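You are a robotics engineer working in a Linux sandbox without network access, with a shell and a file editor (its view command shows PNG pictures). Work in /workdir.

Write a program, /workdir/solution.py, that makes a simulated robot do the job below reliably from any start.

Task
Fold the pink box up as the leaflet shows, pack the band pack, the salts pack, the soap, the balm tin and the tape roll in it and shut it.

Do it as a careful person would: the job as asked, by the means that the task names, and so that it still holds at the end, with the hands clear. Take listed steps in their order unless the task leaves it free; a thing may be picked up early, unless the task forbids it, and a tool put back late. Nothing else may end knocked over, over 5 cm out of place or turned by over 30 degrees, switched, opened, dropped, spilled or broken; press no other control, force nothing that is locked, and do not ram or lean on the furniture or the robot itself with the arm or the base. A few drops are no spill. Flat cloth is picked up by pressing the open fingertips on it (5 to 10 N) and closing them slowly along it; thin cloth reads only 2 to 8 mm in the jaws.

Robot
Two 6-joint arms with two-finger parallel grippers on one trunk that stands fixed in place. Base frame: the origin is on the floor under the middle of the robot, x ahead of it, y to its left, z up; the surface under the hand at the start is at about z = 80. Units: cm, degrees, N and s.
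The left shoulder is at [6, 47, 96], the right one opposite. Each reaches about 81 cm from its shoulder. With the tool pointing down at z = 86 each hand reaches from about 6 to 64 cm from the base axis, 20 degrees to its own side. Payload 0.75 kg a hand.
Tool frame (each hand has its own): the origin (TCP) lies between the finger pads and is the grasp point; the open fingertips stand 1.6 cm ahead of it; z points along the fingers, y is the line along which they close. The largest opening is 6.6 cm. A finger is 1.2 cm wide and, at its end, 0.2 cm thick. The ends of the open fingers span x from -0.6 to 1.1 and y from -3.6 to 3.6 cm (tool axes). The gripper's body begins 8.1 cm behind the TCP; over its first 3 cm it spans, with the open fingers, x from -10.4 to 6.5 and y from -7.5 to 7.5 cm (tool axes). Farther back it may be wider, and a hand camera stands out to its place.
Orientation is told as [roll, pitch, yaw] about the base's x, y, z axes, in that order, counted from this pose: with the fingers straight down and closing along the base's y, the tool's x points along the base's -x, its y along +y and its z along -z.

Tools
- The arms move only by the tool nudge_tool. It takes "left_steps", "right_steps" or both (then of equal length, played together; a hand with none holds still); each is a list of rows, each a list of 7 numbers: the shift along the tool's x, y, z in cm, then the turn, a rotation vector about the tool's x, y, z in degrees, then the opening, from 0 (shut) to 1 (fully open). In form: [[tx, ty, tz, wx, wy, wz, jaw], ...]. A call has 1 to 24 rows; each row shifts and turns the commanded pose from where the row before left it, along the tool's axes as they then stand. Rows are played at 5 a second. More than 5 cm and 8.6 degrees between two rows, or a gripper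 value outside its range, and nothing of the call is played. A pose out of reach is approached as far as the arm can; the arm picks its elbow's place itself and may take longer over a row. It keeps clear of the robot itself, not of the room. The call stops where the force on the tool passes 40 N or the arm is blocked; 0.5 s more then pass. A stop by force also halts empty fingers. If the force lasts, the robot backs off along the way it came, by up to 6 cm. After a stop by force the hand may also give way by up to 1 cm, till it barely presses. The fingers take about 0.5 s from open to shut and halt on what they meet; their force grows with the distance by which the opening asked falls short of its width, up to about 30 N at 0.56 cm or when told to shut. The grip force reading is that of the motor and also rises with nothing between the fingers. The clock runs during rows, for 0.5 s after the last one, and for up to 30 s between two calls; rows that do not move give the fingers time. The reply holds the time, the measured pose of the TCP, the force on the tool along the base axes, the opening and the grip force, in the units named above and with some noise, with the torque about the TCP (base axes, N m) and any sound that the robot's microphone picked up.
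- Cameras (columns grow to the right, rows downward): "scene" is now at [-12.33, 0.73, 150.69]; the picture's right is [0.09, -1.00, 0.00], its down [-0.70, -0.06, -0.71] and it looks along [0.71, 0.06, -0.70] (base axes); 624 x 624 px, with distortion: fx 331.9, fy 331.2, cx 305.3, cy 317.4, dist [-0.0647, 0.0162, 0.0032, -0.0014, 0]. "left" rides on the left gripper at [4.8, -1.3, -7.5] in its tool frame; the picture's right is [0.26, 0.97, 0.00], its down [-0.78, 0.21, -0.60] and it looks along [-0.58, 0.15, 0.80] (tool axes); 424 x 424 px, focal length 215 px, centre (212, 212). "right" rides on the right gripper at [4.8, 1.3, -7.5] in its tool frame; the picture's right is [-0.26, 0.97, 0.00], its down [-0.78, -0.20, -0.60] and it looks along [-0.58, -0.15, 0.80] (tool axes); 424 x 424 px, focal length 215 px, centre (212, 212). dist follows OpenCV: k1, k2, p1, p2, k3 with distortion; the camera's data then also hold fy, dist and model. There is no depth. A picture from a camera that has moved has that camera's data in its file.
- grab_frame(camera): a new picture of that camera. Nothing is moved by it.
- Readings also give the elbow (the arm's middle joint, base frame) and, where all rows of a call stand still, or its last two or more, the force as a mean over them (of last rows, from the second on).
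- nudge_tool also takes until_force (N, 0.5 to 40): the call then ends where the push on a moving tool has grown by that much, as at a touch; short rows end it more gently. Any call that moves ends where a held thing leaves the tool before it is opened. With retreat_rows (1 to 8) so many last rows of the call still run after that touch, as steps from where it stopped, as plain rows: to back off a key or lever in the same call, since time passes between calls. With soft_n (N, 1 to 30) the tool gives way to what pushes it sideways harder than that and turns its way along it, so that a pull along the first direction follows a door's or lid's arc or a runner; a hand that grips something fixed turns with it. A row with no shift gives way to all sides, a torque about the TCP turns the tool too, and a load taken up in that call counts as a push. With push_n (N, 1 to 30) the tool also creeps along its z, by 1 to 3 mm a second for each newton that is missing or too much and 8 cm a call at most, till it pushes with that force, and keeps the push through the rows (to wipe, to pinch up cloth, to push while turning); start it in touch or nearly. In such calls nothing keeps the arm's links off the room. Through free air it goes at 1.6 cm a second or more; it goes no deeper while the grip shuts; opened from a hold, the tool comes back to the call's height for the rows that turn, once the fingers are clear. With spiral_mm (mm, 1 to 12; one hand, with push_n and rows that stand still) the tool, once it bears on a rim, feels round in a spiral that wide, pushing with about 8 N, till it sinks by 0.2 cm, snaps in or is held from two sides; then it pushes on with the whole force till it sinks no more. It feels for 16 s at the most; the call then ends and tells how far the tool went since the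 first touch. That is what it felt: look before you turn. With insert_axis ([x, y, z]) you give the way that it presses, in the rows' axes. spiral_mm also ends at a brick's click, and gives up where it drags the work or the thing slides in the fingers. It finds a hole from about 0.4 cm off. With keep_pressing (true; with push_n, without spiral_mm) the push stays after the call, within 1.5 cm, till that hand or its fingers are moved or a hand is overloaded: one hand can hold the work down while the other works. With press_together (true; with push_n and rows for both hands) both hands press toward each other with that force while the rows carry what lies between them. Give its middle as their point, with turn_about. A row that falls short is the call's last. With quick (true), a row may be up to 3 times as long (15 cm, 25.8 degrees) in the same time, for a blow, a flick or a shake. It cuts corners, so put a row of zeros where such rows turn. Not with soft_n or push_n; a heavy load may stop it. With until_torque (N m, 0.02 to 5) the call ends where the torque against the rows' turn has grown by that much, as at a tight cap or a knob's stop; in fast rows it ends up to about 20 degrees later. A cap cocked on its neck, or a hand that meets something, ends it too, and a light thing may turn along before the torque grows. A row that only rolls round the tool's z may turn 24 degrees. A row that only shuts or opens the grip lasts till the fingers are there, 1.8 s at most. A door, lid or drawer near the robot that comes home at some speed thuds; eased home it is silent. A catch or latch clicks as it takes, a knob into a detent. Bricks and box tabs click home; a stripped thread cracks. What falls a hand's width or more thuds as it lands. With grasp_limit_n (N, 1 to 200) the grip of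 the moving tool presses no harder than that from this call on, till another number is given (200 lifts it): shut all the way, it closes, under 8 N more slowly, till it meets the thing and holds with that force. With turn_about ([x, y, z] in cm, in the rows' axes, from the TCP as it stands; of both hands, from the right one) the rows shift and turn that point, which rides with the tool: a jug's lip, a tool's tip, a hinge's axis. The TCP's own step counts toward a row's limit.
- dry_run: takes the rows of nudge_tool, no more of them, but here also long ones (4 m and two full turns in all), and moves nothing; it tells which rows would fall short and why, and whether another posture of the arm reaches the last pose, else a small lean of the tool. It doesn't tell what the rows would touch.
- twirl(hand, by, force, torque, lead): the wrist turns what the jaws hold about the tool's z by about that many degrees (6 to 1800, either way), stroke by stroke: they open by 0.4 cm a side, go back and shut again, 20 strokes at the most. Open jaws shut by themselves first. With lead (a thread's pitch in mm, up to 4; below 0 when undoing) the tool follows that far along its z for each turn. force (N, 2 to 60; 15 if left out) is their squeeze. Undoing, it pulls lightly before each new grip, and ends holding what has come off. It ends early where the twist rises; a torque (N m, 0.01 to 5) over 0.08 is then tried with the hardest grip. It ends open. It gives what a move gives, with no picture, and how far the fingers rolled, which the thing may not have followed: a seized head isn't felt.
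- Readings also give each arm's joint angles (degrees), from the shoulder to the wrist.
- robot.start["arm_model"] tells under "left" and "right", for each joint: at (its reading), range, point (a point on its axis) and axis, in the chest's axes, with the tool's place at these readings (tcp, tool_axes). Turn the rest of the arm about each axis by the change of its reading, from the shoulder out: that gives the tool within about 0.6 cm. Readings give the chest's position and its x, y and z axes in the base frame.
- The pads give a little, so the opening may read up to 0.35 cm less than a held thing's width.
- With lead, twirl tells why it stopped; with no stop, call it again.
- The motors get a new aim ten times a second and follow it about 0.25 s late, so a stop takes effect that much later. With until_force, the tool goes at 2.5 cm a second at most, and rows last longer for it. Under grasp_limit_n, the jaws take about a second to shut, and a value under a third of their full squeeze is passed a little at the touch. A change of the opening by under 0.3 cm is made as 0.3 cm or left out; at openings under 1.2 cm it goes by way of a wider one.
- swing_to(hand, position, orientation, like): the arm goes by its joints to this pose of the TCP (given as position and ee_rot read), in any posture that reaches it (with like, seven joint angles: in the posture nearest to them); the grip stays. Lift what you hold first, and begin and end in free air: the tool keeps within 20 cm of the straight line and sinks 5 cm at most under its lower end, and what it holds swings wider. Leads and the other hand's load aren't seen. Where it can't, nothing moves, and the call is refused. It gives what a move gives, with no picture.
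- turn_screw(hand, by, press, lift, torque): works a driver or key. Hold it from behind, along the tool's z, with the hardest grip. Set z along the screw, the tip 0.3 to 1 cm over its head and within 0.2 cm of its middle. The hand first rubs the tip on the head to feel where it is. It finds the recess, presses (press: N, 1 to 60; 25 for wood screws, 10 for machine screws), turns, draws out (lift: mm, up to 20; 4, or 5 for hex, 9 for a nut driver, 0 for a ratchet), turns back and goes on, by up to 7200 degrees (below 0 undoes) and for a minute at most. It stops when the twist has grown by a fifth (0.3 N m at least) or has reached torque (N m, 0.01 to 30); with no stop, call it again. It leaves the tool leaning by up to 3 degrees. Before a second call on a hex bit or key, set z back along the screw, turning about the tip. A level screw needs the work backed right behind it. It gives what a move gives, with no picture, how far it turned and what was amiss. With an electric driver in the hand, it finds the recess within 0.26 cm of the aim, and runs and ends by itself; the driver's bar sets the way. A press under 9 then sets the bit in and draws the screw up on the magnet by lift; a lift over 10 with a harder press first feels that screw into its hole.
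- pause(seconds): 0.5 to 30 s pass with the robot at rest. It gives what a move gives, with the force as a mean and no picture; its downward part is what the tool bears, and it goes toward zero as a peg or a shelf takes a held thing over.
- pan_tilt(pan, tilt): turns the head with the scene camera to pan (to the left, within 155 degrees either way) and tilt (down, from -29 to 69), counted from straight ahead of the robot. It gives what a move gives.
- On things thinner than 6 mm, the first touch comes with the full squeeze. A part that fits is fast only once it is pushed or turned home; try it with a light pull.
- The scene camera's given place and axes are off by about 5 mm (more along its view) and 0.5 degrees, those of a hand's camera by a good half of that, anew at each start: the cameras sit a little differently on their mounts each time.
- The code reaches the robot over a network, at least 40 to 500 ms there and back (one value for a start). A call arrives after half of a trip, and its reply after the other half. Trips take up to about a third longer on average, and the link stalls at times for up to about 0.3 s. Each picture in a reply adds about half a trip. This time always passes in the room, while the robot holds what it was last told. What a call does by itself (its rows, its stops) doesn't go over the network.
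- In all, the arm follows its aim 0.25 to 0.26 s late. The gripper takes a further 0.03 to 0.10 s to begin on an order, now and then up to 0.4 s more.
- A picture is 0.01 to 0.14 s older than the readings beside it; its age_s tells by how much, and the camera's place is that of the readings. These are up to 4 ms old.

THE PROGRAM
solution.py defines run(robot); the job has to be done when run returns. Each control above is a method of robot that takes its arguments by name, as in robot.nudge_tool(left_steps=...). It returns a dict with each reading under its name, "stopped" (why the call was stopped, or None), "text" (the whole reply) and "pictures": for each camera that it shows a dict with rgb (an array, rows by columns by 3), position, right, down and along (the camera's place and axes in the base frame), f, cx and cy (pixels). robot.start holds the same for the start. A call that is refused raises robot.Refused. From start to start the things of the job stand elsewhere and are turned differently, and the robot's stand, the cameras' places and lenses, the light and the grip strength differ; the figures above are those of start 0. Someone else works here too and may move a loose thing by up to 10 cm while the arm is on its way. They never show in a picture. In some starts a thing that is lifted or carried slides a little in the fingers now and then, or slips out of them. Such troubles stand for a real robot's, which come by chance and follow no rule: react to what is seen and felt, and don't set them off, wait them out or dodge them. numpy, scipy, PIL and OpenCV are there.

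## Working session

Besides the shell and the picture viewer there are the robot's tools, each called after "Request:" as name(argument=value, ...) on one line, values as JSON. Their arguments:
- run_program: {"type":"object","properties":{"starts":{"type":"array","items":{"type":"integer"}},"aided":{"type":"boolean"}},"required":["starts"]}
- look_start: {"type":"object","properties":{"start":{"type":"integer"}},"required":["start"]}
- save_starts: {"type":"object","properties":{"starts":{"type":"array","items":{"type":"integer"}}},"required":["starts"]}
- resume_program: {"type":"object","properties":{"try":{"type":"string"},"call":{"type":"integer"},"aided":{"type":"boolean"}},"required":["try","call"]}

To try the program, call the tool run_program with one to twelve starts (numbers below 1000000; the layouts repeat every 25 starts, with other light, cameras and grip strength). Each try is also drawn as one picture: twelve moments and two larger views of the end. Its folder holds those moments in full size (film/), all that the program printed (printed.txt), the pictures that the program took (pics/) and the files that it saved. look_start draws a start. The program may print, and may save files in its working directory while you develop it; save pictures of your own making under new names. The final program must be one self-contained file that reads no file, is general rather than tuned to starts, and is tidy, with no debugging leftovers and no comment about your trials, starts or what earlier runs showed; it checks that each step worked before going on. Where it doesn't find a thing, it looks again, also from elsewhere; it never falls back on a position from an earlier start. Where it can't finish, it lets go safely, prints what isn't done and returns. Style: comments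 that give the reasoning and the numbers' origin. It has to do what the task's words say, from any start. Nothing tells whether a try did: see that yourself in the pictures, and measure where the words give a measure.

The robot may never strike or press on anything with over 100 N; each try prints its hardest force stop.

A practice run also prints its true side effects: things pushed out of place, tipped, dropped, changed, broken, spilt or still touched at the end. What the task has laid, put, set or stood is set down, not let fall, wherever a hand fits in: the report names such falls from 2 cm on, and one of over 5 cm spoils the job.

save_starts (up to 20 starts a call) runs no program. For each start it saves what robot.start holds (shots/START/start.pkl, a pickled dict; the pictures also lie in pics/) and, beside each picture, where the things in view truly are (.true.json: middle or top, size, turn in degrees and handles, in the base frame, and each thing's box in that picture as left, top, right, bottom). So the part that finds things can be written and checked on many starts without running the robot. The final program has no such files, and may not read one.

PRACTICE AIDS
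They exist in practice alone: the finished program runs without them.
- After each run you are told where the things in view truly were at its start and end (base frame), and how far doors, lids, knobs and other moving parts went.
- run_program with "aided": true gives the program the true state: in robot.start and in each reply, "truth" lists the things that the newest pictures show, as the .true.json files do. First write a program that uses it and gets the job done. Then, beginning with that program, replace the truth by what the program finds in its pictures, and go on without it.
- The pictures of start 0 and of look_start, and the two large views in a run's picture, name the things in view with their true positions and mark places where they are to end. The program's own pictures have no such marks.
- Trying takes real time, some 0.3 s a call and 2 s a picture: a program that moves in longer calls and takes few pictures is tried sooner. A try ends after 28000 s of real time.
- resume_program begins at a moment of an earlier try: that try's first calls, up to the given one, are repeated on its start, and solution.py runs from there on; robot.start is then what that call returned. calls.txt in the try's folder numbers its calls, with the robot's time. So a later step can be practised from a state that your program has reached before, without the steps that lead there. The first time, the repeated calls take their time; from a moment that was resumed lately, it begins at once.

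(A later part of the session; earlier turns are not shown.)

```bash
cd /workdir && cat runs/111_start529/printed.txt; ls runs/111_start529/pics | wc -l; ls runs/111_start529/pics | grep png | tr '\n' ' ' | cut -c1-3500; echo; ls runs/111_start529/film; cat runs/111_start529/pics/$(ls runs/111_start529/pics | grep json | sed -n 20p); cat seq.py; cat src/dbg.py; cat mk.sh
```

```text
Trying to fold up the near side: the box has crept away.
Trying to crease the front wall's top: the box has crept away.
The box is folded, packed and shut.
408
000_left.png 000_right.png 000_scene.png 006_scene.png 009_scene.png 010_left.png 012_scene.png 013_left.png 018_scene.png 019_left.png 021_scene.png 022_left.png 034_scene.png 035_left.png 049_scene.png 050_left.png 062_scene.png 063_left.png 075_scene.png 076_left.png 086_scene.png 087_left.png 098_scene.png 099_left.png 103_scene.png 104_left.png 106_scene.png 107_left.png 118_scene.png 119_left.png 129_scene.png 130_left.png 133_scene.png 134_left.png 140_scene.png 141_left.png 143_scene.png 144_left.png 154_scene.png 155_left.png 165_scene.png 166_left.png 176_scene.png 177_left.png 186_scene.png 187_left.png 199_scene.png 200_left.png 211_scene.png 212_left.png 222_scene.png 223_left.png 236_scene.png 237_left.png 240_scene.png 241_left.png 249_scene.png 250_left.png 252_scene.png 253_left.png 261_scene.png 262_left.png 264_scene.png 265_left.png 273_scene.png 274_left.png 276_scene.png 277_left.png 285_scene.png 286_left.png 289_scene.png 290_left.png 296_scene.png 297_left.png 299_scene.png 300_left.png 310_scene.png 311_left.png 321_scene.png 322_left.png 330_scene.png 331_left.png 340_scene.png 341_left.png 351_scene.png 352_left.png 358_scene.png 359_left.png 361_scene.png 362_left.png 371_scene.png 372_left.png 380_scene.png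 381_left.png 389_scene.png 390_left.png 397_scene.png 398_left.png 400_scene.png 401_left.png 409_scene.png 410_left.png 417_scene.png 418_left.png 426_scene.png 427_left.png 429_scene.png 430_left.png 434_scene.png 435_left.png 438_scene.png 439_left.png 446_scene.png 447_left.png 449_scene.png 450_left.png 456_scene.png 457_right.png 459_scene.png 460_right.png 466_scene.png 468_scene.png 470_scene.png 473_scene.png 501_scene.png 502_left.png 509_scene.png 510_left.png 518_scene.png 519_left.png 521_scene.png 522_left.png 534_scene.png 535_left.png 543_scene.png 544_left.png 551_scene.png 552_left.png 554_scene.png 555_left.png 565_scene.png 566_left.png 576_scene.png 577_left.png 586_scene.png 587_left.png 595_scene.png 596_left.png 598_scene.png 599_left.png 606_scene.png 607_left.png 609_scene.png 610_left.png 618_scene.png 619_left.png 621_scene.png 622_left.png 630_scene.png 631_left.png 639_scene.png 640_left.png 648_scene.png 649_left.png 652_scene.png 653_left.png 659_scene.png 660_left.png 662_scene.png 664_left.png 672_scene.png 673_left.png 680_left.png 682_left.png 692_scene.png 693_left.png 700_left.png 702_left.png 710_scene.png 711_left.png 718_left.png 720_left.png 730_scene.png 731_left.png 738_left.png 740_left.png 748_scene.png 749_left.png 756_left.png 758_scene.png 759_left.png 760_left.png 762_scene.png 763_left.png 768_scene.png 769_right.png 775_scene.png 776_left.png 789_scene.png 790_left.png 810_scene.png 811_left.png 813_scene.png 814_left.png 

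00_0s.png
01_338s.png
02_655s.png
03_822s.png
04_950s.png
05_1052s.png
06_1140s.png
07_1234s.png
08_1348s.png
09_1387s.png
10_1440s.png
11_1500s.png
{"position": [34.25, 28.08, 96.42], "right": [-0.9965, 0.0724, 0.0407], "down": [0.0825, 0.8082, 0.5831], "along": [0.0093, 0.5845, -0.8114], "f": 215.0, "cx": 212.0, "cy": 212.0, "age_s": 0.102}import sys,cv2,numpy as np,glob,json
# seq.py run n1 n2 ... : pictures by number, scenes cropped round the box
r=sys.argv[1]; ims=[]
for n in sys.argv[2:]:
    f=glob.glob('runs/%s/pics/%03d_*.png'%(r,int(n)))[0]; im=cv2.imread(f)
    if 'scene' in f: im=cv2.resize(im[250:462,60:272],None,fx=2,fy=2,interpolation=cv2.INTER_CUBIC)
    cv2.putText(im,n,(3,14),0,.5,(0,255,255),1); ims.append(cv2.resize(im,(380,380),interpolation=cv2.INTER_AREA))
k=min(4,len(ims))
while len(ims)%k: ims.append(ims[0]*0)
cv2.imwrite('m.png',np.vstack([np.hstack(ims[i:i+k]) for i in range(0,len(ims),k)]))
import pickle, time
np.set_printoptions(precision=2, suppress=True, linewidth=220)
def draw(view, box, k=1.5, text=''):
    im = cv2.resize(view.rgb[..., ::-1].copy(), None, fx=k, fy=k, interpolation=cv2.INTER_CUBIC)
    if box is not None:
        e = Edges(view, box)
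        if len(e.uv):
            v, known = e.response(np.array([-1., 0, 1]))
            for uv, c, val, kn in zip(e.uv, e.crease, v.max(1), known[:, 1]):
                col = (128, 128, 128) if not kn else (0, 0, 255) if val < .3 else (255, 100, 0) if c else (0, 200, 0)
                cv2.circle(im, tuple(int(round(x * 8)) for x in (uv + .5) * k - .5), 12, col, -1, cv2.LINE_AA, 3)
    for i, t in enumerate(text.split('\n')):
        cv2.putText(im, t, (3, 14 + 15 * i), 0, .45, (0, 0, 0), 3); cv2.putText(im, t, (3, 14 + 15 * i), 0, .45, (0, 255, 255), 1)
    return im
TRUE = {'left side': 'side-', 'right side': 'side+', 'left front ear': 'front ear-', 'right front ear': 'front ear+', 'left back ear': 'back ear-', 'right back ear': 'back ear+',
        'front wall': 'front', 'wall top': 'top', 'inner wall': 'inner', 'back wall': 'back', 'lid': 'lid', 'lid flap': 'flap', 'left lid wing': 'wing-', 'right lid wing': 'wing+'}
def true_angles(reply):
    return {TRUE[d['name'][9:]]: d['now'] for d in reply.get('truth', []) if d['name'][9:] in TRUE and d['name'].startswith('pink box')}
def true_box(reply):
    for d in reply.get('truth', []):
        if d['name'] == 'pink box': return d['centre'], d['yaw'], d['tilt']
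def brief(a, least=1.5): return ' '.join('%s=%.0f' % (k.replace(' ear', 'E'), v) for k, v in a.items() if abs(v) >= least)
cd /workdir; cat src/[0-5]*.py src/dbg.py src/dev_job.py src/$1.py > solution.py; echo "TO = '${2:-shut}'" >> solution.py; python3 -m py_compile solution.py
```

View /workdir/runs/111_start529/film.png

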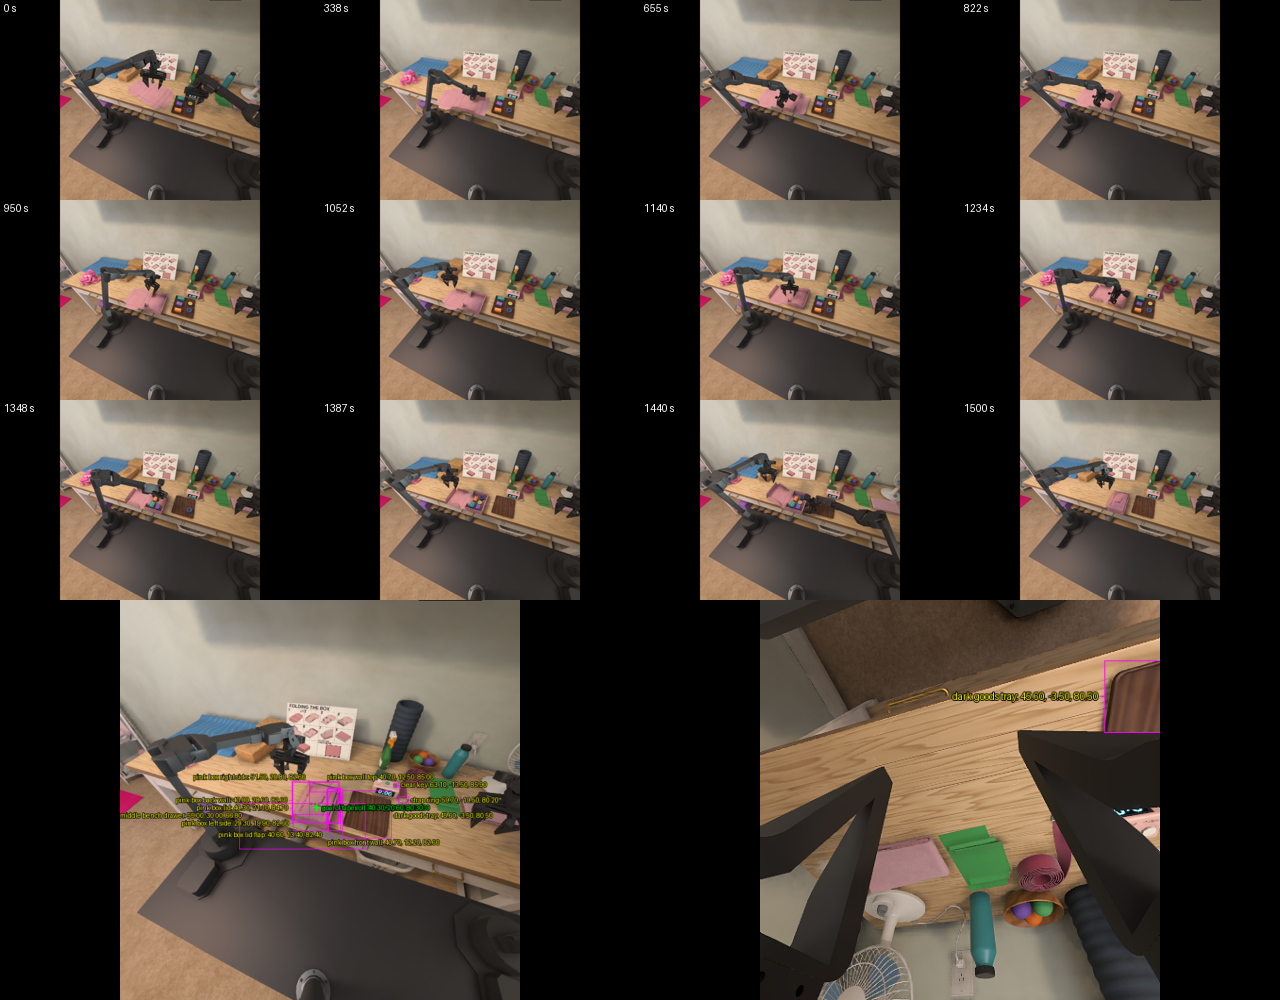

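```bash
cd /workdir && cat src/50_job.py
```

```text
# ---------------------------------------------------------------- the job

PRESS = 12.0        # N on the fingertip that holds the card down
CLEAR = TABLE + 9   # fingertips this high pass over every wall but the upright lid
GENTLE = 8.0        # N on the goods: their cartons are light
CARRY = 6.5         # cm that a carried thing is lifted: the walls are 5 cm high
# On a flat panel the outer fingertip has to hover below the card's face, whose height makes 2.6
# degrees across the jaws. The hand's tilt is known to a degree only, so several dips are tried;
# with the deeper ones, where that tip may stick on the bench, it is set some cm nearer the edge.
DIPS = ((-2.7, 0.0), (-3.3, 0.2), (-2.9, 0.15), (-3.6, 0.2), (-2.2, 0.0))
PARKED = Pose([30, -35, 105], DOWN, OPEN)
# The creases as the rolled front wall holds them.
LOCKED = {"side-": 90, "side+": 90, "front ear-": 90, "front ear+": 90, "front": 90, "top": 85, "inner": 95}


class Job:
    def __init__(self, robot):
        self.robot = robot
        self.left, self.right = Arm(robot, "left"), Arm(robot, "right")
        self.left.other, self.right.other = self.right, self.left
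        self.box, self.head, self.handover, self.locked = None, None, None, False
        self.goods = make_goods()
        self.stirred = False        # whether a good has been touched since the last look into the box

    # ------------------------------------------------------------ looking

    def view(self, arm=None):
        name = arm.name if arm else "scene"
        picture = self.robot.grab_frame(camera=name)["pictures"][name]
        if arm and len(arm.sights) < 8 and arm.width > OPEN - 0.08:
            arm.mount = find_mount(View(picture, arm))
        view = View(picture, arm)
        # How far the camera may be off, in degrees and cm; a first sight of the box narrows it.
        off = (1.5 if arm.sights else 4.0, 0.3) if arm else (0.05, 0.05) if self.head else (0.4, 0.5)
        view.spread = np.repeat([math.radians(off[0]), off[1]], 3)
        if self.head and not arm:
            view.given = view.p, view.R = self.head
            view.pivot = view.p
        return view

    def look(self, arm, hinges=None):
        """Measure the box, and with it where the hand truly is. hinges is as for survey."""
        hinges = hinges or {}
        if arm.adrift:
            arm.find_command()
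        for attempt in range(4):
            # One picture hardly tells a shift of the hand from a turn, so the shift must not build up.
            arm.offset = arm.stand + 0.6 * (arm.offset - arm.stand)
            scene, close = self.view(), self.view(arm)
            box = survey(scene, close, self.box, hinges)
            lenient = 0.06 * attempt
            good = scene.found > (0.68 - lenient) * scene.shown and close.found > max(14, (0.52 - lenient) * close.shown)
            self.looked(arm, scene, close, box, hinges, good)
            if good:
                self.note_box(box)
                self.head = scene.p, scene.R
                arm.sight(close.pivot, rot(close.correction()[0]) @ arm.pose().R)
            arm.goal = arm.pose().but(gap=arm.goal.gap)
            if good:
                return
            arm.move(arm.goal.but(3 * Z), rest=3)       # more of the box shows from higher up
        raise Trouble("the box does not look as it should")

    def note_box(self, box):
        """Take in where the box is now. What lies in it has gone along."""
        for good in self.goods:
            if good.p is not None and self.from_walls(good.p) > 0:
                good.p = box.at(*(good.p - self.box.p) @ self.box.R)
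                good.yaw += box.yaw - self.box.yaw
        self.box = box

    def find_box(self):
        for arm in (self.left, self.right):
            arm.mount = find_mount(View(self.robot.start["pictures"][arm.name], arm))
        self.right.travel(PARKED, 100)
        self.box = find_blank(self.view(), Box(45, 25, 0), range(-180, 180, 3))
        self.look(self.left)

    # ------------------------------------------------------------ folding

    def across(self, name, side=1, lean=0.0, beyond=0.0):
        """The section through the middle of a crease, or of a line so far beyond it."""
        panel = PANELS[name]
        R, t = self.box.frames()[panel.parent]
        middle = panel.pivot + beyond * panel.out
        if name.startswith("wing"):
            middle[1] = 22.2        # the wing's edge is straight only from 18.3 to 26.1
        return Section(R @ middle + t, R @ panel.out, side, lean)

    def grasp_for(self, name, tilts):
        """Side and lean with which the arm gets through the tilts at its ease."""
        def merit(grasp):
            section = self.across(name, *grasp)
            ease = self.left.ease([section.pinning(1.5, t, 6.0, 0) for t in tilts])
            return min(ease, 8) - abs(grasp[1]) / 5 + ease / 100
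        return max(((side, lean) for side in (1, -1) for lean in (0, 14, -14, 24, -24)), key=merit)

    def at_stake(self, name):
        """The creases that work on this one may bend, with the angles that they may be at."""
        angle, sides = self.box.angle, ("side-", "side+")
        hinges = {name: (-45, 112) if "ear" in name else (max(0.0, angle[name] - 35), 112)}
        if name in sides and angle[name] > 25 > angle["front ear" + name[-1]]:
            # A side that is bent right over presses its ears backward.
            hinges.update({ear + name[-1]: (-45, 0) for ear in ("front ear", "back ear")})
        elif "ear" in name and not self.locked:
            hinges = {"side" + name[-1]: (50, 100), **hinges}
        elif name == "front":
            # The wall pushes on the ears, and they on the sides.
            hinges = {**dict.fromkeys(sides, (55, 100)), **hinges}
        return hinges

    def check_still_at(self, station):
        if np.linalg.norm(self.box.p - station.p) > 3.5 or abs(self.box.yaw - station.yaw) > 12:
            raise Trouble("the box has crept away")

    def stroke(self, section, length, start, end, inset, hold, knack):
        """One pinch of a panel between its edge and the card inside its crease.

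        knack holds what the strokes before it have taught: how many have slipped off the
        flat panel, how much harder than usual to press, and how hard to pinch (N).
        """
        arm = self.left
        # Pictures don't tell a few degrees from none; taking the panel for flat does no harm.
        flat = start < 13
        start, (tilt, inward) = (0.0, DIPS[knack["slips"] % len(DIPS)]) if flat else (start, (1.0, 0.0))
        # Joint friction adds to the push as the arm stretches, and takes from it as it draws in.
        drawing = section.out @ unit((section.origin - arm.chain.shoulder) * vec(1, 1, 0))
        steady = 13 + 2 * drawing + min(0.0, knack["harder"]) / 2
        firm = 19.5 + 4 * drawing + knack["harder"] if flat else steady + 2
        inset = min(inset, OPEN - 0.55 - length * cos(start) - CARD / 2 * sin(start), 1.5 if flat else OPEN)
        steps = stroke_path(length, inset, start, end, tilt, 44 if flat else 53)
        section.origin -= section.out * inward
        # The outer finger comes down well outside the panel, and then moves in.
        wide = min(1.2, max(0.0, inset - 0.6)) if start > 35 else 2.0
        arm.move(section.pose(wide - inset, 6.5, tilt, OPEN), section.pose(wide - inset, 1.6, tilt, OPEN),
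                 section.pose(-inset, 1.1, tilt, OPEN))
        arm.settle(0.12 if start < 20 else 0.25, 2, free=start < 20)
        done = arm.move(*ramp(arm.goal, section.pinning(inset, tilt, OPEN, PRESS), 3))
        # The touch tells the card's height better than the camera: 3 mm make some 15 N.
        higher = np.clip(arm.pose().tip[2] - arm.goal.tip[2], -0.4, 0.4) * Z
        section.origin += higher
        arm.goal = arm.goal.but(higher)
        spare = 0.0
        if done and not steps[0][3]:
            # The jaws close till the outer finger has the edge, and tell where it lies.
            pinned, squeeze = arm.goal.but(press=steady + 4), OPEN - steps[0][2] + 1.4
            done = arm.move(pinned, pinned.but(squeeze=squeeze), rest=4, grasp_limit_n=12)
            for _ in range(2):
                if done and flat and arm.width > steps[0][2] + 0.25:
                    tilt += 0.7     # the outer fingertip has stuck on the bench, short of the edge
                    done = arm.move(section.pinning(inset, tilt, OPEN, pinned.press, squeeze), rest=3)
            now = arm.pose()
            if done and flat and now.gap < steps[0][2] - 0.6:
                # Dragging on the bench, the outer fingertip has drawn the inner one onto the crease. That goes back.
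                self.trace("reseat %.2f" % (now.gap - steps[0][2]))
                shift = (now.tip - arm.goal.tip) @ section.out - (steps[0][2] - now.gap) / 2 - 0.1
                pinned = arm.goal.but(shift * section.out, gap=steps[0][2], squeeze=0.0)
                done = arm.move(pinned, rest=2) and arm.move(pinned.but(squeeze=1.4), rest=4)
                now = arm.pose()
            spare = now.gap - steps[0][2]
            self.trace("pinch tilt %.1f spare %.2f dz %.2f" % (tilt, spare, section.origin[2] - TABLE))
            section.origin += section.out * ((now.tip - section.origin) @ section.out - now.gap / 2 + inset)
            if done:
                arm.goal = section.pinning(inset, tilt, now.gap, pinned.press, 1.0)
            if flat and spare < -0.8:
                # The outer fingertip went over the card.
                knack["slips"] += 1
                steps = []
            elif start > 20 and spare < -1.0:
                # The edge slides on the finger already, and the panel has risen.
                start = math.degrees(math.acos(cos(start) + (spare + 0.3) / length))
                steps, spare = stroke_path(length, inset, start, end, tilt, 53, True), 0.0
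        if done and steps:
            # While the edge is locked on the finger the jaws keep their force; once it slides,
            # they have to close in step with the arm.
            path = [section.pinning(inset, t, gap + (0 if sliding else spare), np.interp(t, (22, 40), (firm, steady)),
                                    0.1 if sliding else 0.7 if angle - t > 28 else 1.2)
                    for angle, t, gap, sliding in steps]
            # A fresh crease is at its stiffest just before it yields, at about 15 degrees.
            rows = [pose for a, b, step in zip(path, path[1:], steps) for pose in ramp(a, b, 1 + (step[0] < 25))]
            if flat and knack["pinch"] < 11:
                done, rows = arm.move(*rows[:3], speed=6.5, grasp_limit_n=11), rows[3:]
            pinch = min(knack["pinch"], 11 if flat else 8) if start < 25 else 11
            pinch = pinch if flat or start > 40 else min(pinch, knack["light"])
            done = done and arm.move(*rows, speed=6.5, grasp_limit_n=pinch)
            if done and hold:
                arm.wait(hold)
            self.trace("stroke %.0f>%.0f press %.0f/%.0f" % (start, steps[-1][0], firm, steady))
            # The panel is eased back to rest while the blank is still held, or it would jump.
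            lost = done and arm.width < path[-1].gap - 1.0
            reached = np.argmin([np.linalg.norm(pose.tip - arm.goal.tip) for pose in path])
            back = [section.pinning(inset, t, min(OPEN, gap + 0.4), 4) for angle, t, gap, _ in steps[reached::-1]
                    if angle > spring_back(steps[reached][0]) - 7 and not lost]
            slack = arm.goal.but(press=4)
            arm.move(slack, *(ramp(slack, back[1], 3) + back[2:] if len(back) > 1 else []), speed=7)
            if lost and flat:
                knack.update(slips=knack["slips"] + 1, harder=min(3, knack["harder"] + 1), pinch=knack["pinch"] + 0.5)
        knack["harder"] -= 3 * (not done and knack["harder"] > -8)
        # Jaws that open while tilted would drive the lower finger into the bench: lift first.
        lifted = arm.goal.but(0.8 * Z, gap=arm.width, press=0.0, squeeze=0.0)
        arm.move(*ramp(arm.goal.but(gap=arm.width, squeeze=0.0), lifted, 2),
                 lifted.but(1.5 * Z, gap=min(OPEN, arm.width + 1.5)), section.pose(-inset, 7.5, 0, OPEN))

    def fold(self, name, least, end, hold=3.0):
        """Fold a panel till it stays at least so far up, bending it to end for that.

        The card keeps about 0.55 of a fold, and 0.6 of one that is held for some seconds.
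        """
        arm = self.left
        crease, hinges, beyond = name, [name], 0.0
        length = PANELS[name].length
        inset = length + 0.2
        if name == "inner":         # the two creases of the wall's top act as one between them
            crease, hinges, beyond, length, inset = "top", ["top", "inner"], 0.33, 5.1, 4.0
        elif name == "front":       # the bent top of the wall serves as its edge
            length, inset = 5.1, 2.0
        elif name.startswith("wing"):       # farther in, the outer fingertip may slip over the edge
            inset = length - 0.35
        grasp, station = self.grasp_for(crease, range(-3, 58, 10)), self.box
        # Close to the flap, too few edges show to aim by.
        lookout = (-8, 15) if name == "flap" else (-2, 7.5)
        knack, near_misses = dict(slips=0, harder=1.0, pinch=11.0, light=11.0), 0
        if name == "inner":
            # The crease that yields first takes the whole bend. It has to be the one next to
            # the front wall, and a hard pinch would buckle the other.
            knack.update(pinch=4.5, light=4.5)
        for attempt in range(16):
            if name == "flap" or attempt == 0:
                arm.travel(self.across(crease, *grasp, beyond).pose(*lookout, 0, OPEN), CLEAR)
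            self.look(arm, self.at_stake(crease))
            angle = max(0.0, sum(self.box.angle[h] for h in hinges))
            # More strokes add next to nothing once two have gone the whole way.
            if angle >= least or angle >= least - 4 and near_misses >= 1:
                return
            near_misses += angle >= least - 6
            self.check_still_at(station)
            self.stroke(self.across(crease, *grasp, beyond), length, angle, end, inset,
                        hold if angle > 22 else 0, knack)
        raise Trouble("the %s panel would not fold" % name)

    def fold_ear(self, name, least):
        """One fingertip pins the floor in the corner and the other swings the ear round it."""
        arm = self.left
        sx, sy = (1 if name[-1] == "+" else -1), (1 if name.startswith("back") else -1)

        def path():
            along, inward = self.box.R @ vec(0, -sy, 0), self.box.R @ vec(-sx, 0, 0)
            # The pinning finger also backs the side wall: were that to lean in, the ear
            # would dig into the floor. The finger widens by 2.3 cm toward the camera,
            # which faces the robot, so at the far wall it stands closer and leans.
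            side = 1 if np.cross(-along, Z) @ (self.box.R @ X) < 0 else -1
            a, b, lean = (3.4, 1.2, 7.0 * sy) if sx > 0 else (3.4, 1.7, 0.0)
            swing = ((55, 6.5), (32, 6.5), (10, 6.5), (-10, 6.1), (-28, 5.3), (-44, 4.2),
                     (-56, 3.0), (-62, 1.7), (-64, 0.4))
            if self.box.angle[name] > 62:
                # To go farther, the ear has to pass the pin, and ends at the finger's back.
                a, b, lean = 3.6, 5.8, 0.0
                swing = ((16, 6.5), (24, 5.1), (38, 3.9), (56, 3.1), (74, 2.8), (84, 2.7))
            pin = self.box.at(sx * HALF_X, sy * EAR_Y) + a * along + b * inward
            return [Section(pin, -cos(t) * along - sin(t) * inward, side, lean).pinning(0, 3, gap, 14)
                    for t, gap in swing]

        station = self.box
        for _ in range(5):
            arm.travel(path()[0].but(7 * Z, press=0), TABLE + 7)
            self.look(arm, self.at_stake(name))
            self.check_still_at(station)
            if self.box.angle[name] >= least:
                return
            poses = path()
            arm.move(poses[0].but(6 * Z, press=0), poses[0].but(0.8 * Z, press=0))
            done = arm.move(*ramp(arm.goal, poses[0], 2), *poses[1:], speed=6, rest=10, grasp_limit_n=9)
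            self.trace("ear")
            if done:
                arm.move(*[p.but(press=4) for p in poses[-2:-5:-1]])
            arm.move(arm.goal.but(0.6 * Z, press=0), arm.goal.but(7 * Z, press=0))
            arm.grip(OPEN)
        raise Trouble("the %s would not fold" % name)

    def raise_front(self):
        """Raise the front wall and lay its inner wall over the ears.

        The wall springs back, so the right hand holds it up, with the inner wall half
        over, till the left hand has come from pinning the floor and squeezes it home.
        """
        right = self.right

        def vee(wall, gap, up, off, press=0.0):
            """The lower fingertip is on the wall's outer face, so far up it."""
            lower = vec(0, CARD / 2) + up * heading(wall) + (CARD / 2 + off) * heading(wall - 90)
            return self.at_front(-8.5, side).pose(*(lower - gap * heading(tilt)), tilt, gap, press)

        side = -1
        for tilt in (-42, -46, -50, -54):       # a flatter hand reaches farther
            if right.ease([vee(45, OPEN, 3.8, 0), vee(90, 2, 3.8, 0)]) > 4:
                break
        self.pin_floor(-5.5, 3.5)       # in line with the push, or the box would swing round the pin
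        wall = min(self.box.angle["front"] + 1, 60)
        if not right.sights:
            # The first sight is taken from where the whole box shows.
            facing = self.box.R @ turn(Z, 70) @ turn(Y, -15) @ DOWN
            right.travel(right.in_reach(Pose(self.box.at(-7, -16, 11), facing, OPEN), 2), TABLE + 11)
            self.look(right)
        right.travel(vee(wall, OPEN, 9.5, 2.6), TABLE + 8)
        self.look(right)
        right.move(vee(wall, 3.7, 6.5, 1.2))
        right.settle(0.2, 3)
        # The upper fingertip keeps the inner wall well above the ears: on them, it would drag them along.
        push = [vee(wall, 3.7, 4.7, 1.1), vee(wall, 3.7, 4.2, 0.5)] + [vee(a, 3.7, 4.2, 0) for a in np.linspace(wall, 90, 6)]
        beyond = 0.0
        for _ in range(4):
            done = right.move(*push, speed=4, rest=2)
            # The inner wall lies about level, however far the front wall has come.
            wall = self.likeliest_front([dict(front=a, top=level - a, inner=0) for a in range(51, 97, 2)
                                         for level in (160, 170, 180)])["front"]
            self.trace("wall up %d" % wall, right)
            if wall > 86 or not done:
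                break
            # The hand bends under the push, by up to a centimetre that its readings don't show.
            beyond += min(0.6, 3.5 * cos(wall))
            push = [vee(90, 3.7, 4.2, -beyond)]
        if wall < 76 or right.width > right.goal.gap + 0.7:
            raise Trouble("the front wall would not come up")
        for up, press in ((3.7, 0), (3.0, 3), (2.3, 3)):
            right.move(vee(90, 2.8, up, 0.1 - beyond + 0.4 * (not done), press), speed=2, rest=2)
        self.trace("half over", right)

    def pin_floor(self, x, y):
        arm = self.left
        arm.travel(Pose(self.box.at(x, y, 8), self.box.R @ DOWN, 3.0), CLEAR)
        for press in (PRESS + 3, PRESS, PRESS - 3):
            self.look(arm, self.at_stake("front"))
            pin = Pose(self.box.at(x, y, CARD), self.box.R @ DOWN, 3.0, press)
            arm.move(pin.but(0.8 * Z, press=0))
            arm.settle(0.15, 2)
            if arm.move(*ramp(arm.goal, pin, 3)):
                return
            arm.move(pin.but(8 * Z, press=0))
        raise Trouble("the floor could not be pinned")

    def likeliest_front(self, guesses):
        """Which of some angles the front wall's creases are at, seen with the head alone."""
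        scene, wall = self.view(), moved_by(["front"])
        self.box = fit([scene], self.box, slide=2, spin=4, reach=(10, 6, 3, 2, 2), only=~wall)
        return max(guesses, key=lambda angles: likeness([scene], self.box.copy(**angles), wall))

    def roll_inner(self):
        """Swing the inner wall down between the jaws, with the outer finger at the wall's top."""
        left, right = self.left, self.right

        def cage(touch, tilt, slack=0.0, press=0.0, squeeze=0.0):
            gap = (vec(CARD / 2, WALL + CARD / 2) - touch) @ heading(tilt) + slack
            return self.at_front(8.0).pose(*touch, tilt, gap, press, squeeze)

        def on_face(inner, reach):
            return front_profile(90, inner, reach)[2]

        pin, left.clicks, right.clicks = left.goal, 0, 0
        left.move(*ramp(pin, pin.but(0.8 * Z, press=0), 2), pin.but(8.5 * Z, press=0))
        wide = cage(on_face(200, 3.1), 4, 2.2)
        left.move(wide.but(3.5 * Z))
        left.settle(0.15)
        straddles = left.move(wide, speed=6, grasp_limit_n=200)
        self.trace("straddled")
        # The fingertip passes the edge upright: on a tilted finger the edge would stick.
        foot, tilt = vec(-2.7, 0.45), 3
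        if straddles:
            left.move(*ramp(wide, cage(on_face(204, 3.1), 4, 0.5), 3), cage(on_face(216, 3.2), 4, 0.3),
                      cage(on_face(230, 3.4), 4), cage(on_face(244, 3.6), 4), cage(foot, tilt, press=3), speed=2, rest=2)
        self.trace("240")
        if left.pose().tip[2] > TABLE + 2.1:
            raise Trouble("the inner wall would not come down")
        # Squeezed till its tabs bear on the floor, the wall cannot spring back while the hand tilts.
        left.move(cage(foot, tilt, press=3, squeeze=0.8), rest=3)
        self.trace("presqueezed")
        right.move(right.goal.but(self.box.R @ -Y * 0.5, press=0, gap=4.0))
        right.move(right.goal.but(-8 * right.goal.R[:, 2]))
        # From 247 degrees on the tabs scrape over the floor and have to lift the wall's top.
        # That takes a push at the very edge, slanting upward, and some seconds.
        for slant in (14, -4, 20, -10, 14):
            # A tight grip would tilt the box along, and a rising fingertip would take the edge up with it.
            left.move(cage(foot, tilt, press=3), cage(foot, slant, press=3), speed=3)
            self.trace("tilted")
            tilt, pose = slant, cage(vec(-0.8, 0.5), slant, squeeze=0.7)
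            left.move(pose.but(gap=max(pose.gap, 0.9)), rest=4)
            for _ in range(4 if slant > 0 else 1):
                self.trace("squeezed %d" % tilt)
                if left.width > left.goal.gap + 0.1:
                    left.wait(2.5)
            if left.width < left.goal.gap + 0.1:
                break
            foot[0] = (4.3 * sin(tilt) - left.width - 0.3) / cos(tilt)
        left.move(cage(vec(-0.8, 0.9), 0, squeeze=0.9), speed=3, rest=8)
        self.trace("upright")
        left.move(left.goal.but(gap=3.5, squeeze=0), rest=2)
        left.move(left.goal.but(7 * Z))
        left.grip(OPEN)
        right.travel(PARKED, 100)
        # Without a click the wall may stand on its tabs, or have sprung back.
        sprung = [dict(front=a, top=85, inner=15) for a in range(10, 75, 4)]
        angles = LOCKED if left.clicks + right.clicks else self.likeliest_front([LOCKED] + sprung)
        self.box.angle.update(angles)
        if angles is not LOCKED:
            raise Trouble("the front wall has sprung back")

    def roll_front(self):
        if self.box.angle["inner"] < 60:
            if self.box.angle["front"] < 30:
                self.fold("front", 38, 88)
            self.raise_front()
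            self.roll_inner()
        self.click_tabs()
        self.box.angle.update(LOCKED)
        self.locked = True

    def at_front(self, x, side=1):
        return Section(self.box.at(x, FRONT_Y), self.box.R @ -Y, side)

    def click_tabs(self):
        """Press the double wall's top down, which drives the tabs through their slots."""
        arm = self.left
        for attempt in range(3):
            if attempt:
                # The tabs stand on the floor beside the slots: squeeze the wall's foot again.
                foot = self.at_front(6 if attempt == 2 else -6).pose(-0.8, 1.0, 0, 1.0)
                wide = foot.but(self.box.R @ Y * 0.8, gap=5.5)
                arm.travel(wide, TABLE + 8)
                arm.move(foot.but(squeeze=1.0), foot.but(-0.4 * Z, squeeze=1.0), speed=2, rest=8, grasp_limit_n=200)
                self.trace("tab")
                arm.move(foot.but(gap=4.0), rest=2)
                arm.move(arm.goal.but(7 * Z), arm.goal.but(7 * Z, gap=OPEN))

            def on_top(z, press=0.0):
                return Pose(self.box.at(0, FRONT_Y + 0.4, WALL + CARD + z), self.box.R @ turn(Z, 90) @ DOWN, OPEN, press)

            arm.travel(on_top(4), TABLE + 8)
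            self.look(arm, {"front": (30, 95)})
            if self.box.angle["front"] < 80:
                self.box.angle.update(top=85, inner=15)
                break
            arm.move(on_top(0.7))
            arm.settle(0.15, 2)
            arm.move(*ramp(arm.goal, on_top(0, PRESS), 4), rest=10)
            self.trace("top pressed")
            arm.move(*ramp(arm.goal, on_top(0.7), 2), on_top(4))
            if self.left.clicks + self.right.clicks:
                return
        raise Trouble("the front wall did not lock")

    def drag(self, x, y, yaw):
        """Slide the blank, with both fingertips pressed on its floor."""
        arm = self.left
        arm.travel(Pose(self.box.at(0, 0, 7), self.box.R @ DOWN, OPEN), TABLE + 7)
        self.look(arm)
        start = Pose(self.box.at(0, 0, CARD), self.box.R @ DOWN, OPEN, 8)
        arm.move(start.but(0.8 * Z, press=0))
        arm.move(*ramp(arm.goal, start, 2), start.but(tip=vec(x, y, TABLE + CARD), R=turn(Z, yaw) @ DOWN), speed=5)
        self.trace("dragged")
        arm.move(arm.goal.but(7 * Z, press=0))
        self.box = self.box.moved(x, y, yaw)
        self.look(arm)

    def place(self, x, y, yaw):
        """Move the box by its near side wall."""
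        arm = self.left
        goal = Box(x, y, yaw)

        def holding(box, side):
            return Section(box.at(-HALF_X, 0), box.R @ -X, side).pose(0, 2.8, 0, 0)

        side = max((1, -1), key=lambda s: arm.ease([holding(b, s) for b in (self.box, goal)]))
        arm.travel(holding(self.box, side).but(5 * Z, gap=OPEN), CLEAR)
        self.look(arm, {} if self.locked else {"side-": (50, 105)})
        start, end = holding(self.box, side), holding(goal, side)
        lean = self.box.R @ -X * 3.8 * cos(self.box.angle["side-"])
        arm.move(start.but(lean + 3.5 * Z, gap=5), start.but(lean, gap=5))
        arm.move(start, speed=4, rest=4, grasp_limit_n=14)
        # Lifted a little, the box rubs on the bench with its own weight only.
        arm.move(start.but(0.6 * Z), end.but(0.6 * Z), end, speed=6)
        arm.settle(0.3, 1, free=False)
        lean = goal.R @ -X * 3.8 * cos(self.box.angle["side-"])
        arm.move(end.but(lean, gap=5), speed=4)
        arm.move(end.but(lean + 5 * Z, gap=5), end.but(5 * Z, gap=OPEN))
        self.note_box(self.box.moved(x, y, yaw))
        self.look(arm, {} if self.locked else {"side-": (50, 105)})

    def straighten(self, name):
        """Push a side wall upright, with the floor pinned: its crease's friction keeps it there."""
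        if self.box.angle[name] > 86:
            return
        arm = self.left
        side = self.grasp_for(name, [3])[0]
        arm.travel(self.across(name, side).pose(-2.8, 8, 0, OPEN), CLEAR)
        self.look(arm, self.at_stake(name))
        section = self.across(name, side)
        arm.move(section.pose(-2.8, 1.1, 4, OPEN))
        arm.move(*ramp(arm.goal, section.pinning(2.8, 4, OPEN, 9), 2), section.pinning(2.8, 4, 2.6, 9), speed=3,
                 rest=5, grasp_limit_n=6)
        self.trace("straight")
        arm.move(section.pinning(2.8, 4, 5.0, 4), section.pose(-2.8, 1.1, 4, OPEN), section.pose(-2.8, 8, 0, OPEN))
        self.look(arm, self.at_stake(name))
```

```bash
cd /workdir && cat src/40_moves.py; cat src/dev_job.py | head -80
```

```text
# ---------------------------------------------------------------- ways to fold a crease

def sin(degrees):
    return math.sin(math.radians(degrees))


def cos(degrees):
    return math.cos(math.radians(degrees))


def heading(degrees):
    return vec(cos(degrees), sin(degrees))


def bearing(v):
    return math.degrees(math.atan2(v[1], v[0]))


def ramp(a, b, rows):
    """From one pose to another in so many rows."""
    return [a.toward(b, (i + 1) / rows) for i in range(rows)]


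class Section:
    """Hand poses in an upright plane: u runs from the origin along out, v up from the bench.

    The fingers close in that plane. side (+1 or -1) says on which side of it the hand's
    camera is, and lean tips the hand out of it, about the line between the fingertips.
    """

    def __init__(self, origin, out, side=1, lean=0.0):
        self.origin, self.out = vec(*origin[:2], TABLE), unit(out * vec(1, 1, 0))
        self.axis = np.cross(self.out, Z)
        x = side * self.axis
        self.R = turn(self.out, lean) @ np.array([x, np.cross(-Z, x), -Z]).T

    def pose(self, u, v, tilt, gap, press=0.0, squeeze=0.0):
        """The inner fingertip is at (u, v); a positive tilt lifts the outer one."""
        T = turn(self.axis, tilt)
        tip = self.origin + u * self.out + v * Z + gap / 2 * (T @ self.out)
        return Pose(tip, T @ self.R, gap, press, squeeze)

    def pinning(self, inset, tilt, gap, press, squeeze=0.0):
        """The inner fingertip bears on the card at inset from the crease."""
        return self.pose(-inset, tip_height(tilt), tilt, gap, press, squeeze)


def tip_height(tilt):
    """Of a fingertip's inner corner on the card: tips are 0.2 cm thick, and touch 0.1 cm early."""
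    return CARD + 0.1 + 0.2 * sin(max(tilt, 0))


def stroke_path(length, inset, start, end, tilt, steepest, sliding=False):
    """Fold angle, tilt and opening of the hand, step by step, from start to end.

    The inner fingertip holds the card down and the outer finger has the panel's edge.
    While the panel is within 45 degrees of the closing line, the pad's friction (about
    0.85) locks the edge on the finger, and only tilting the hand carries it up. After
    that the edge slides, and closing the jaws does the rest. Past the steepest tilt
    the gripper's body would near the bench, so a flat panel takes several strokes.
    """
    def edge(angle):
        return vec(inset, CARD / 2 - tip_height(tilt)) + length * heading(angle)

    depth = edge(start) @ heading(tilt + 90)        # of the edge, up the finger
    steps = []
    for angle in np.append(np.arange(start, end - 3, 7.0), end):
        e = edge(angle)
        if not sliding:
            tilt = bearing(e) - math.degrees(math.asin(depth / np.linalg.norm(e)))
            sliding = angle - tilt > 45
            if tilt > steepest:
                break
        if sliding:
            # The edge stays a centimetre up the finger: a push low on the panel would shove the box.
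            tilt = max(tilt, min(bearing(e) - 14, angle - 46, 45.0))
        if angle - tilt <= 90:
            gap = e @ heading(tilt) + CARD / 2 * sin(angle - tilt)
        elif e @ heading(tilt) > 0.1:
            # The fingertip has taken over from the finger's face and pushes on the panel.
            gap = (e @ heading(angle - 90) + CARD / 2) / sin(angle - tilt)
        else:
            break                                   # the edge has met the inner finger
        steps.append((angle, tilt, gap, sliding))
    return steps


def spring_back(angle):
    """Where a crease comes to rest after being bent so far; it keeps more if held."""
    return max(0.0, 0.55 * (angle - 13))


def front_profile(wall, inner, reach):
    """Points of the front wall's outer face in its section: (u, v) of the wall's top, of
    the inner wall's top, and of the inner wall at reach from its top.

    wall and inner are the directions of the two walls; the strip between them halves the turn.
    """
    top = vec(0, CARD / 2) + WALL * heading(wall)
    strip = (wall + inner) / 2
    knee = top + (TOP_Y - INNER_Y) * heading(strip)
    return [point + CARD / 2 * heading(normal - 90) for point, normal in (
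        (top, wall), (knee, strip), (knee + reach * heading(inner), inner))]


class LidPoses:
    """Hand poses at the lid, given the angles of the back wall, the lid and the tuck flap."""

    def __init__(self, box):
        self.box, self.section = box, Section(box.at(-3, BACK_Y), box.R @ Y, -1)

    @staticmethod
    def corner(back, lid):
        """The crease between the lid and its flap."""
        return vec(0, CARD / 2) + WALL * heading(back) + (FLAP_Y - LID_Y) * heading(back + lid)

    def holding(self, back, lid, lean, tip=0.0):
        """The jaws have the near wing, 3.8 cm from the lid's crease, where it is just deep enough.

        The wing may swivel between the pads: the hand leans forward by lean, whatever the lid
        does. tip is how far the box is tipped over its front edge.
        """
        box, axis = self.box, self.box.R @ X
        pose = Section(box.at(-LID_X, LID_Y + 3.8), -axis).pose(-0.1, 1.0, box.angle["wing-"] - 90, 0)
        for y, z, degrees in ((LID_Y + 3.8, 2.1, lean - tip - back - lid), (LID_Y, CARD / 2, lid),
                              (BACK_Y, CARD / 2, back), (FRONT_Y, 0, tip)):
            pose = pose.turned(box.at(0, y, z), axis, degrees)
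        return pose

    def pushing(self, back, lid, tilt, gap=OPEN, inset=3.35, off=0.0, press=0.0):
        """The outer fingertip is on the lid's outer face, at inset from the flap's crease."""
        outer = (self.corner(back, lid) - inset * heading(back + lid)
                 + (CARD / 2 + off) * heading(back + lid - 90))
        return self.section.pose(*(outer - gap * heading(tilt)), tilt, gap, press)

    def tucking(self, lid, flap, on_lid, on_flap):
        """The fingertips pinch the lid and the flap, each so far from the crease between them."""
        chord = (-on_lid * heading(90 + lid) + CARD / 2 * heading(lid)
                 - on_flap * heading(90 + lid + flap) - CARD / 2 * heading(lid + flap))
        return self.pushing(90, lid, bearing(chord), np.linalg.norm(chord), on_lid)


class Counted:
    def __init__(s, robot, n=0): s._r = robot; s.n = n; s.start = robot.start; s.Refused = robot.Refused; s.last = robot.start
    def __getattr__(s, k):
        f = getattr(s._r, k)
        def g(**kw):
            r = f(**kw); s.n += 1; s.last = r
            if r.get('stopped'): print('   STOP', s.n, r['stopped'][:110])
            for l in r['text'].split('\n'):
                if re.search('click|thud|sound|heard|crack|microphone', l) and not l.startswith('truth'): print('   SOUND', s.n, l[:150])
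            if 'out of reach' in r['text']: print('   REACH', s.n)
            return r
        return g
def packpic(p): return dict(p, rgb=cv2.imencode('.png', p['rgb'])[1])
import sys
KEEP = ('adrift', 'sights', 'stand', 'clicks', 'command', 'q_command', 'learnt', 'twist', 'offset', 'mount', 'q', 'finger_scores')
class Dev(Job):
    def __init__(s, robot):
        super().__init__(Counted(robot)); s.ims = []; s.log = []; s.moves = []; s.verbose = False
        for a in (s.left, s.right):
            def mv(*p, _a=a, _m=a.move, **k):
                q0, was = _a.q, _a.adrift
                r = _m(*p, **k)
                s.moves.append(dict(arm=_a.name, n=s.robot.n, by=sys._getframe(1).f_code.co_name, qc=_a.q_command, q=_a.q, q0=q0, want=_a.solve(_a.goal, _a.q)[0], learnt=_a.learnt.copy(), band=_a.band(_a.q), press=_a.goal.press, k=k, ok=r, adrift=was or _a.adrift, err=_a.pose().tip - _a.goal.tip, F=_a.reply[_a.name + '_force']))
                if s.verbose: s.trace('mv%d P%.0f lead%s' % (s.robot.n, _a.goal.press, np.degrees(_a.q_command - _a.q).round(1)), _a)
                return r
            a.move = mv
            def fc(_a=a, _f=a.find_command):
                _f(); print('   sync', _a.name[0])
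            a.find_command = fc
    def save(s, label):
        st = dict(n=s.robot.n, extra={k: getattr(s, k) for k in ('home', 'head', 'locked', 'handover') if hasattr(s, k)}, goods=[(g.p, g.yaw) for g in getattr(s, 'goods', [])], box=(s.box.p, s.box.R, s.box.angle), arms=[(dict({k: getattr(a, k) for k in KEEP}, body_at=a.body.at), vars(a.goal), a.reply['text'] and {k: v for k, v in a.reply.items() if k != 'pictures'}) for a in (s.left, s.right)])
        pickle.dump(st, open('state_%s.pkl' % label, 'wb')); print('== saved', label, 'call', s.robot.n, 't', s.left.reply['time_s'])
    def load(s):
        import glob
        def far(f):
            try:
                r = max((a[2] for a in pickle.load(open(f, 'rb'))['arms']), key=lambda r: r['time_s'])
                return abs(r['time_s'] - s.robot.start['time_s']) / 20 + sum(np.abs(np.subtract(r[k], s.robot.start[k])).sum() for k in ('left_position', 'right_position'))
            except Exception: return 1e9
        f = min(glob.glob('/workdir/runs/*/state_*.pkl'), key=far); st = pickle.load(open(f, 'rb')); print('loaded', f, far(f))
        vars(s).update(st.get('extra', {})); s.robot.n = st['n']; s.box = Box(0, 0, 0); s.box.p, s.box.R, s.box.angle = st['box']
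        for a, (d, g, reply) in zip((s.left, s.right), st['arms']):
            a.take(reply); vars(a).update(d); a.goal = Pose(**g); a.body.at = d.get('body_at', a.body.at)
        label = f.split('state_')[1][:-4]
        if label == 'packed':
            s.goods = make_goods()
            for g in s.goods: g.p = s.box.at(*g.slot, CARD)
        return label
    def view(s, arm=None):
        v = super().view(arm); r = s.robot.last
        v.raw = r['pictures'][arm.name if arm else 'scene']; v.tr = true_angles(r); v.tb = true_box(r)
        v.cal = (arm.pose().R @ arm.read_R.T, v.pivot - arm.read_p, arm.mount) if arm else s.head
        if arm and s.handover is not None: s.ims.append(draw(v, None, 1.0, str(s.robot.n)))
        return v
    def looked(s, arm, scene, close, box, hinges, good):
        tr, tb = dict(scene.tr, **close.tr), scene.tb or close.tb
        s.log.append(dict(n=s.robot.n, pic=packpic(close.raw), scene=packpic(scene.raw), known=tr, reply={k: x for k, x in arm.reply.items() if k != 'pictures'}, arm=arm.name, cal=close.cal, head=scene.cal, spreads=(scene.spread, close.spread), p=s.box.p, R=s.box.R, before=dict(s.box.angle), tb=tb, hinges=hinges))
        print('look' if good else 'BADLOOK', s.robot.n, arm.name[0], 's%d/%d h%d/%d' % (scene.found, scene.shown, close.found, close.shown), 'box', box.p[:2].round(1), '%.1f' % box.yaw, '(%s)' % (tb and (box.p[:2] - tb[0][:2]).round(1)),
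              ' '.join('%s=%.0f' % (h, box.angle[h]) for h in list(hinges)[::-1 if len(hinges) > 1 and 'back ear' not in list(hinges)[-1] or len(hinges) == 2 else 1]), '| ERR' * bool(tr), brief({h: box.angle[h] - a for h, a in tr.items()}, 6))
        s.ims.append(draw(close, box, 1.0, str(s.robot.n)))
    drops = None
    def carry(s, arm, good, pose):
        if s.drops is None:
            s.rng = np.random.default_rng(int(s.box.p[0] * 1e4)); s.drops = list(s.rng.choice([g.name for g in s.goods], globals().get('DROPS', 0), replace=False))
        if good.name in s.drops and (arm is s.left or s.rng.random() < .3):
            s.drops.remove(good.name); good.p, good.set_down = None, False
            up, to = (p.but(Z * (TABLE + 7.5 - p.tip[2])) for p in (arm.goal, pose))
            f = s.rng.uniform(0.1, 0.9)
            if arm is s.left and s.rng.random() < .55: f = np.clip((s.box.at(0, FRONT_Y)[1] - 2 + s.rng.uniform(-2.5, 2.5) - up.tip[1]) / (to.tip[1] - up.tip[1]), 0, .9)
            mid = up.toward(to, f); step = unit(to.tip - up.tip) * 2.0
            arm.move(up, mid, mid.but(step, gap=OPEN), mid.but(2 * step, gap=OPEN), speed=18)
            raise Trouble('TEST DROP %s at %s' % (good.name, ((mid.tip - s.box.p) @ s.box.R).round(1)))
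        return super().carry(arm, good, pose)
    def snap(s, cam='scene'):
        r = s.robot.grab_frame(camera=cam); pic = r['pictures'][cam]; im = pic['rgb'][..., ::-1].copy()
        if cam == 'scene':
            u = np.clip(View(pic).project(s.box.at(0, 4, 3)).astype(int), 106, 624 - 106)
            im = cv2.resize(im[u[1] - 106:u[1] + 106, u[0] - 106:u[0] + 106], None, fx=2, fy=2, interpolation=cv2.INTER_CUBIC)
        s.ims.append(im); print('snap', true_box(r), brief(true_angles(r)))
    def trace(s, text, arm=None):
```

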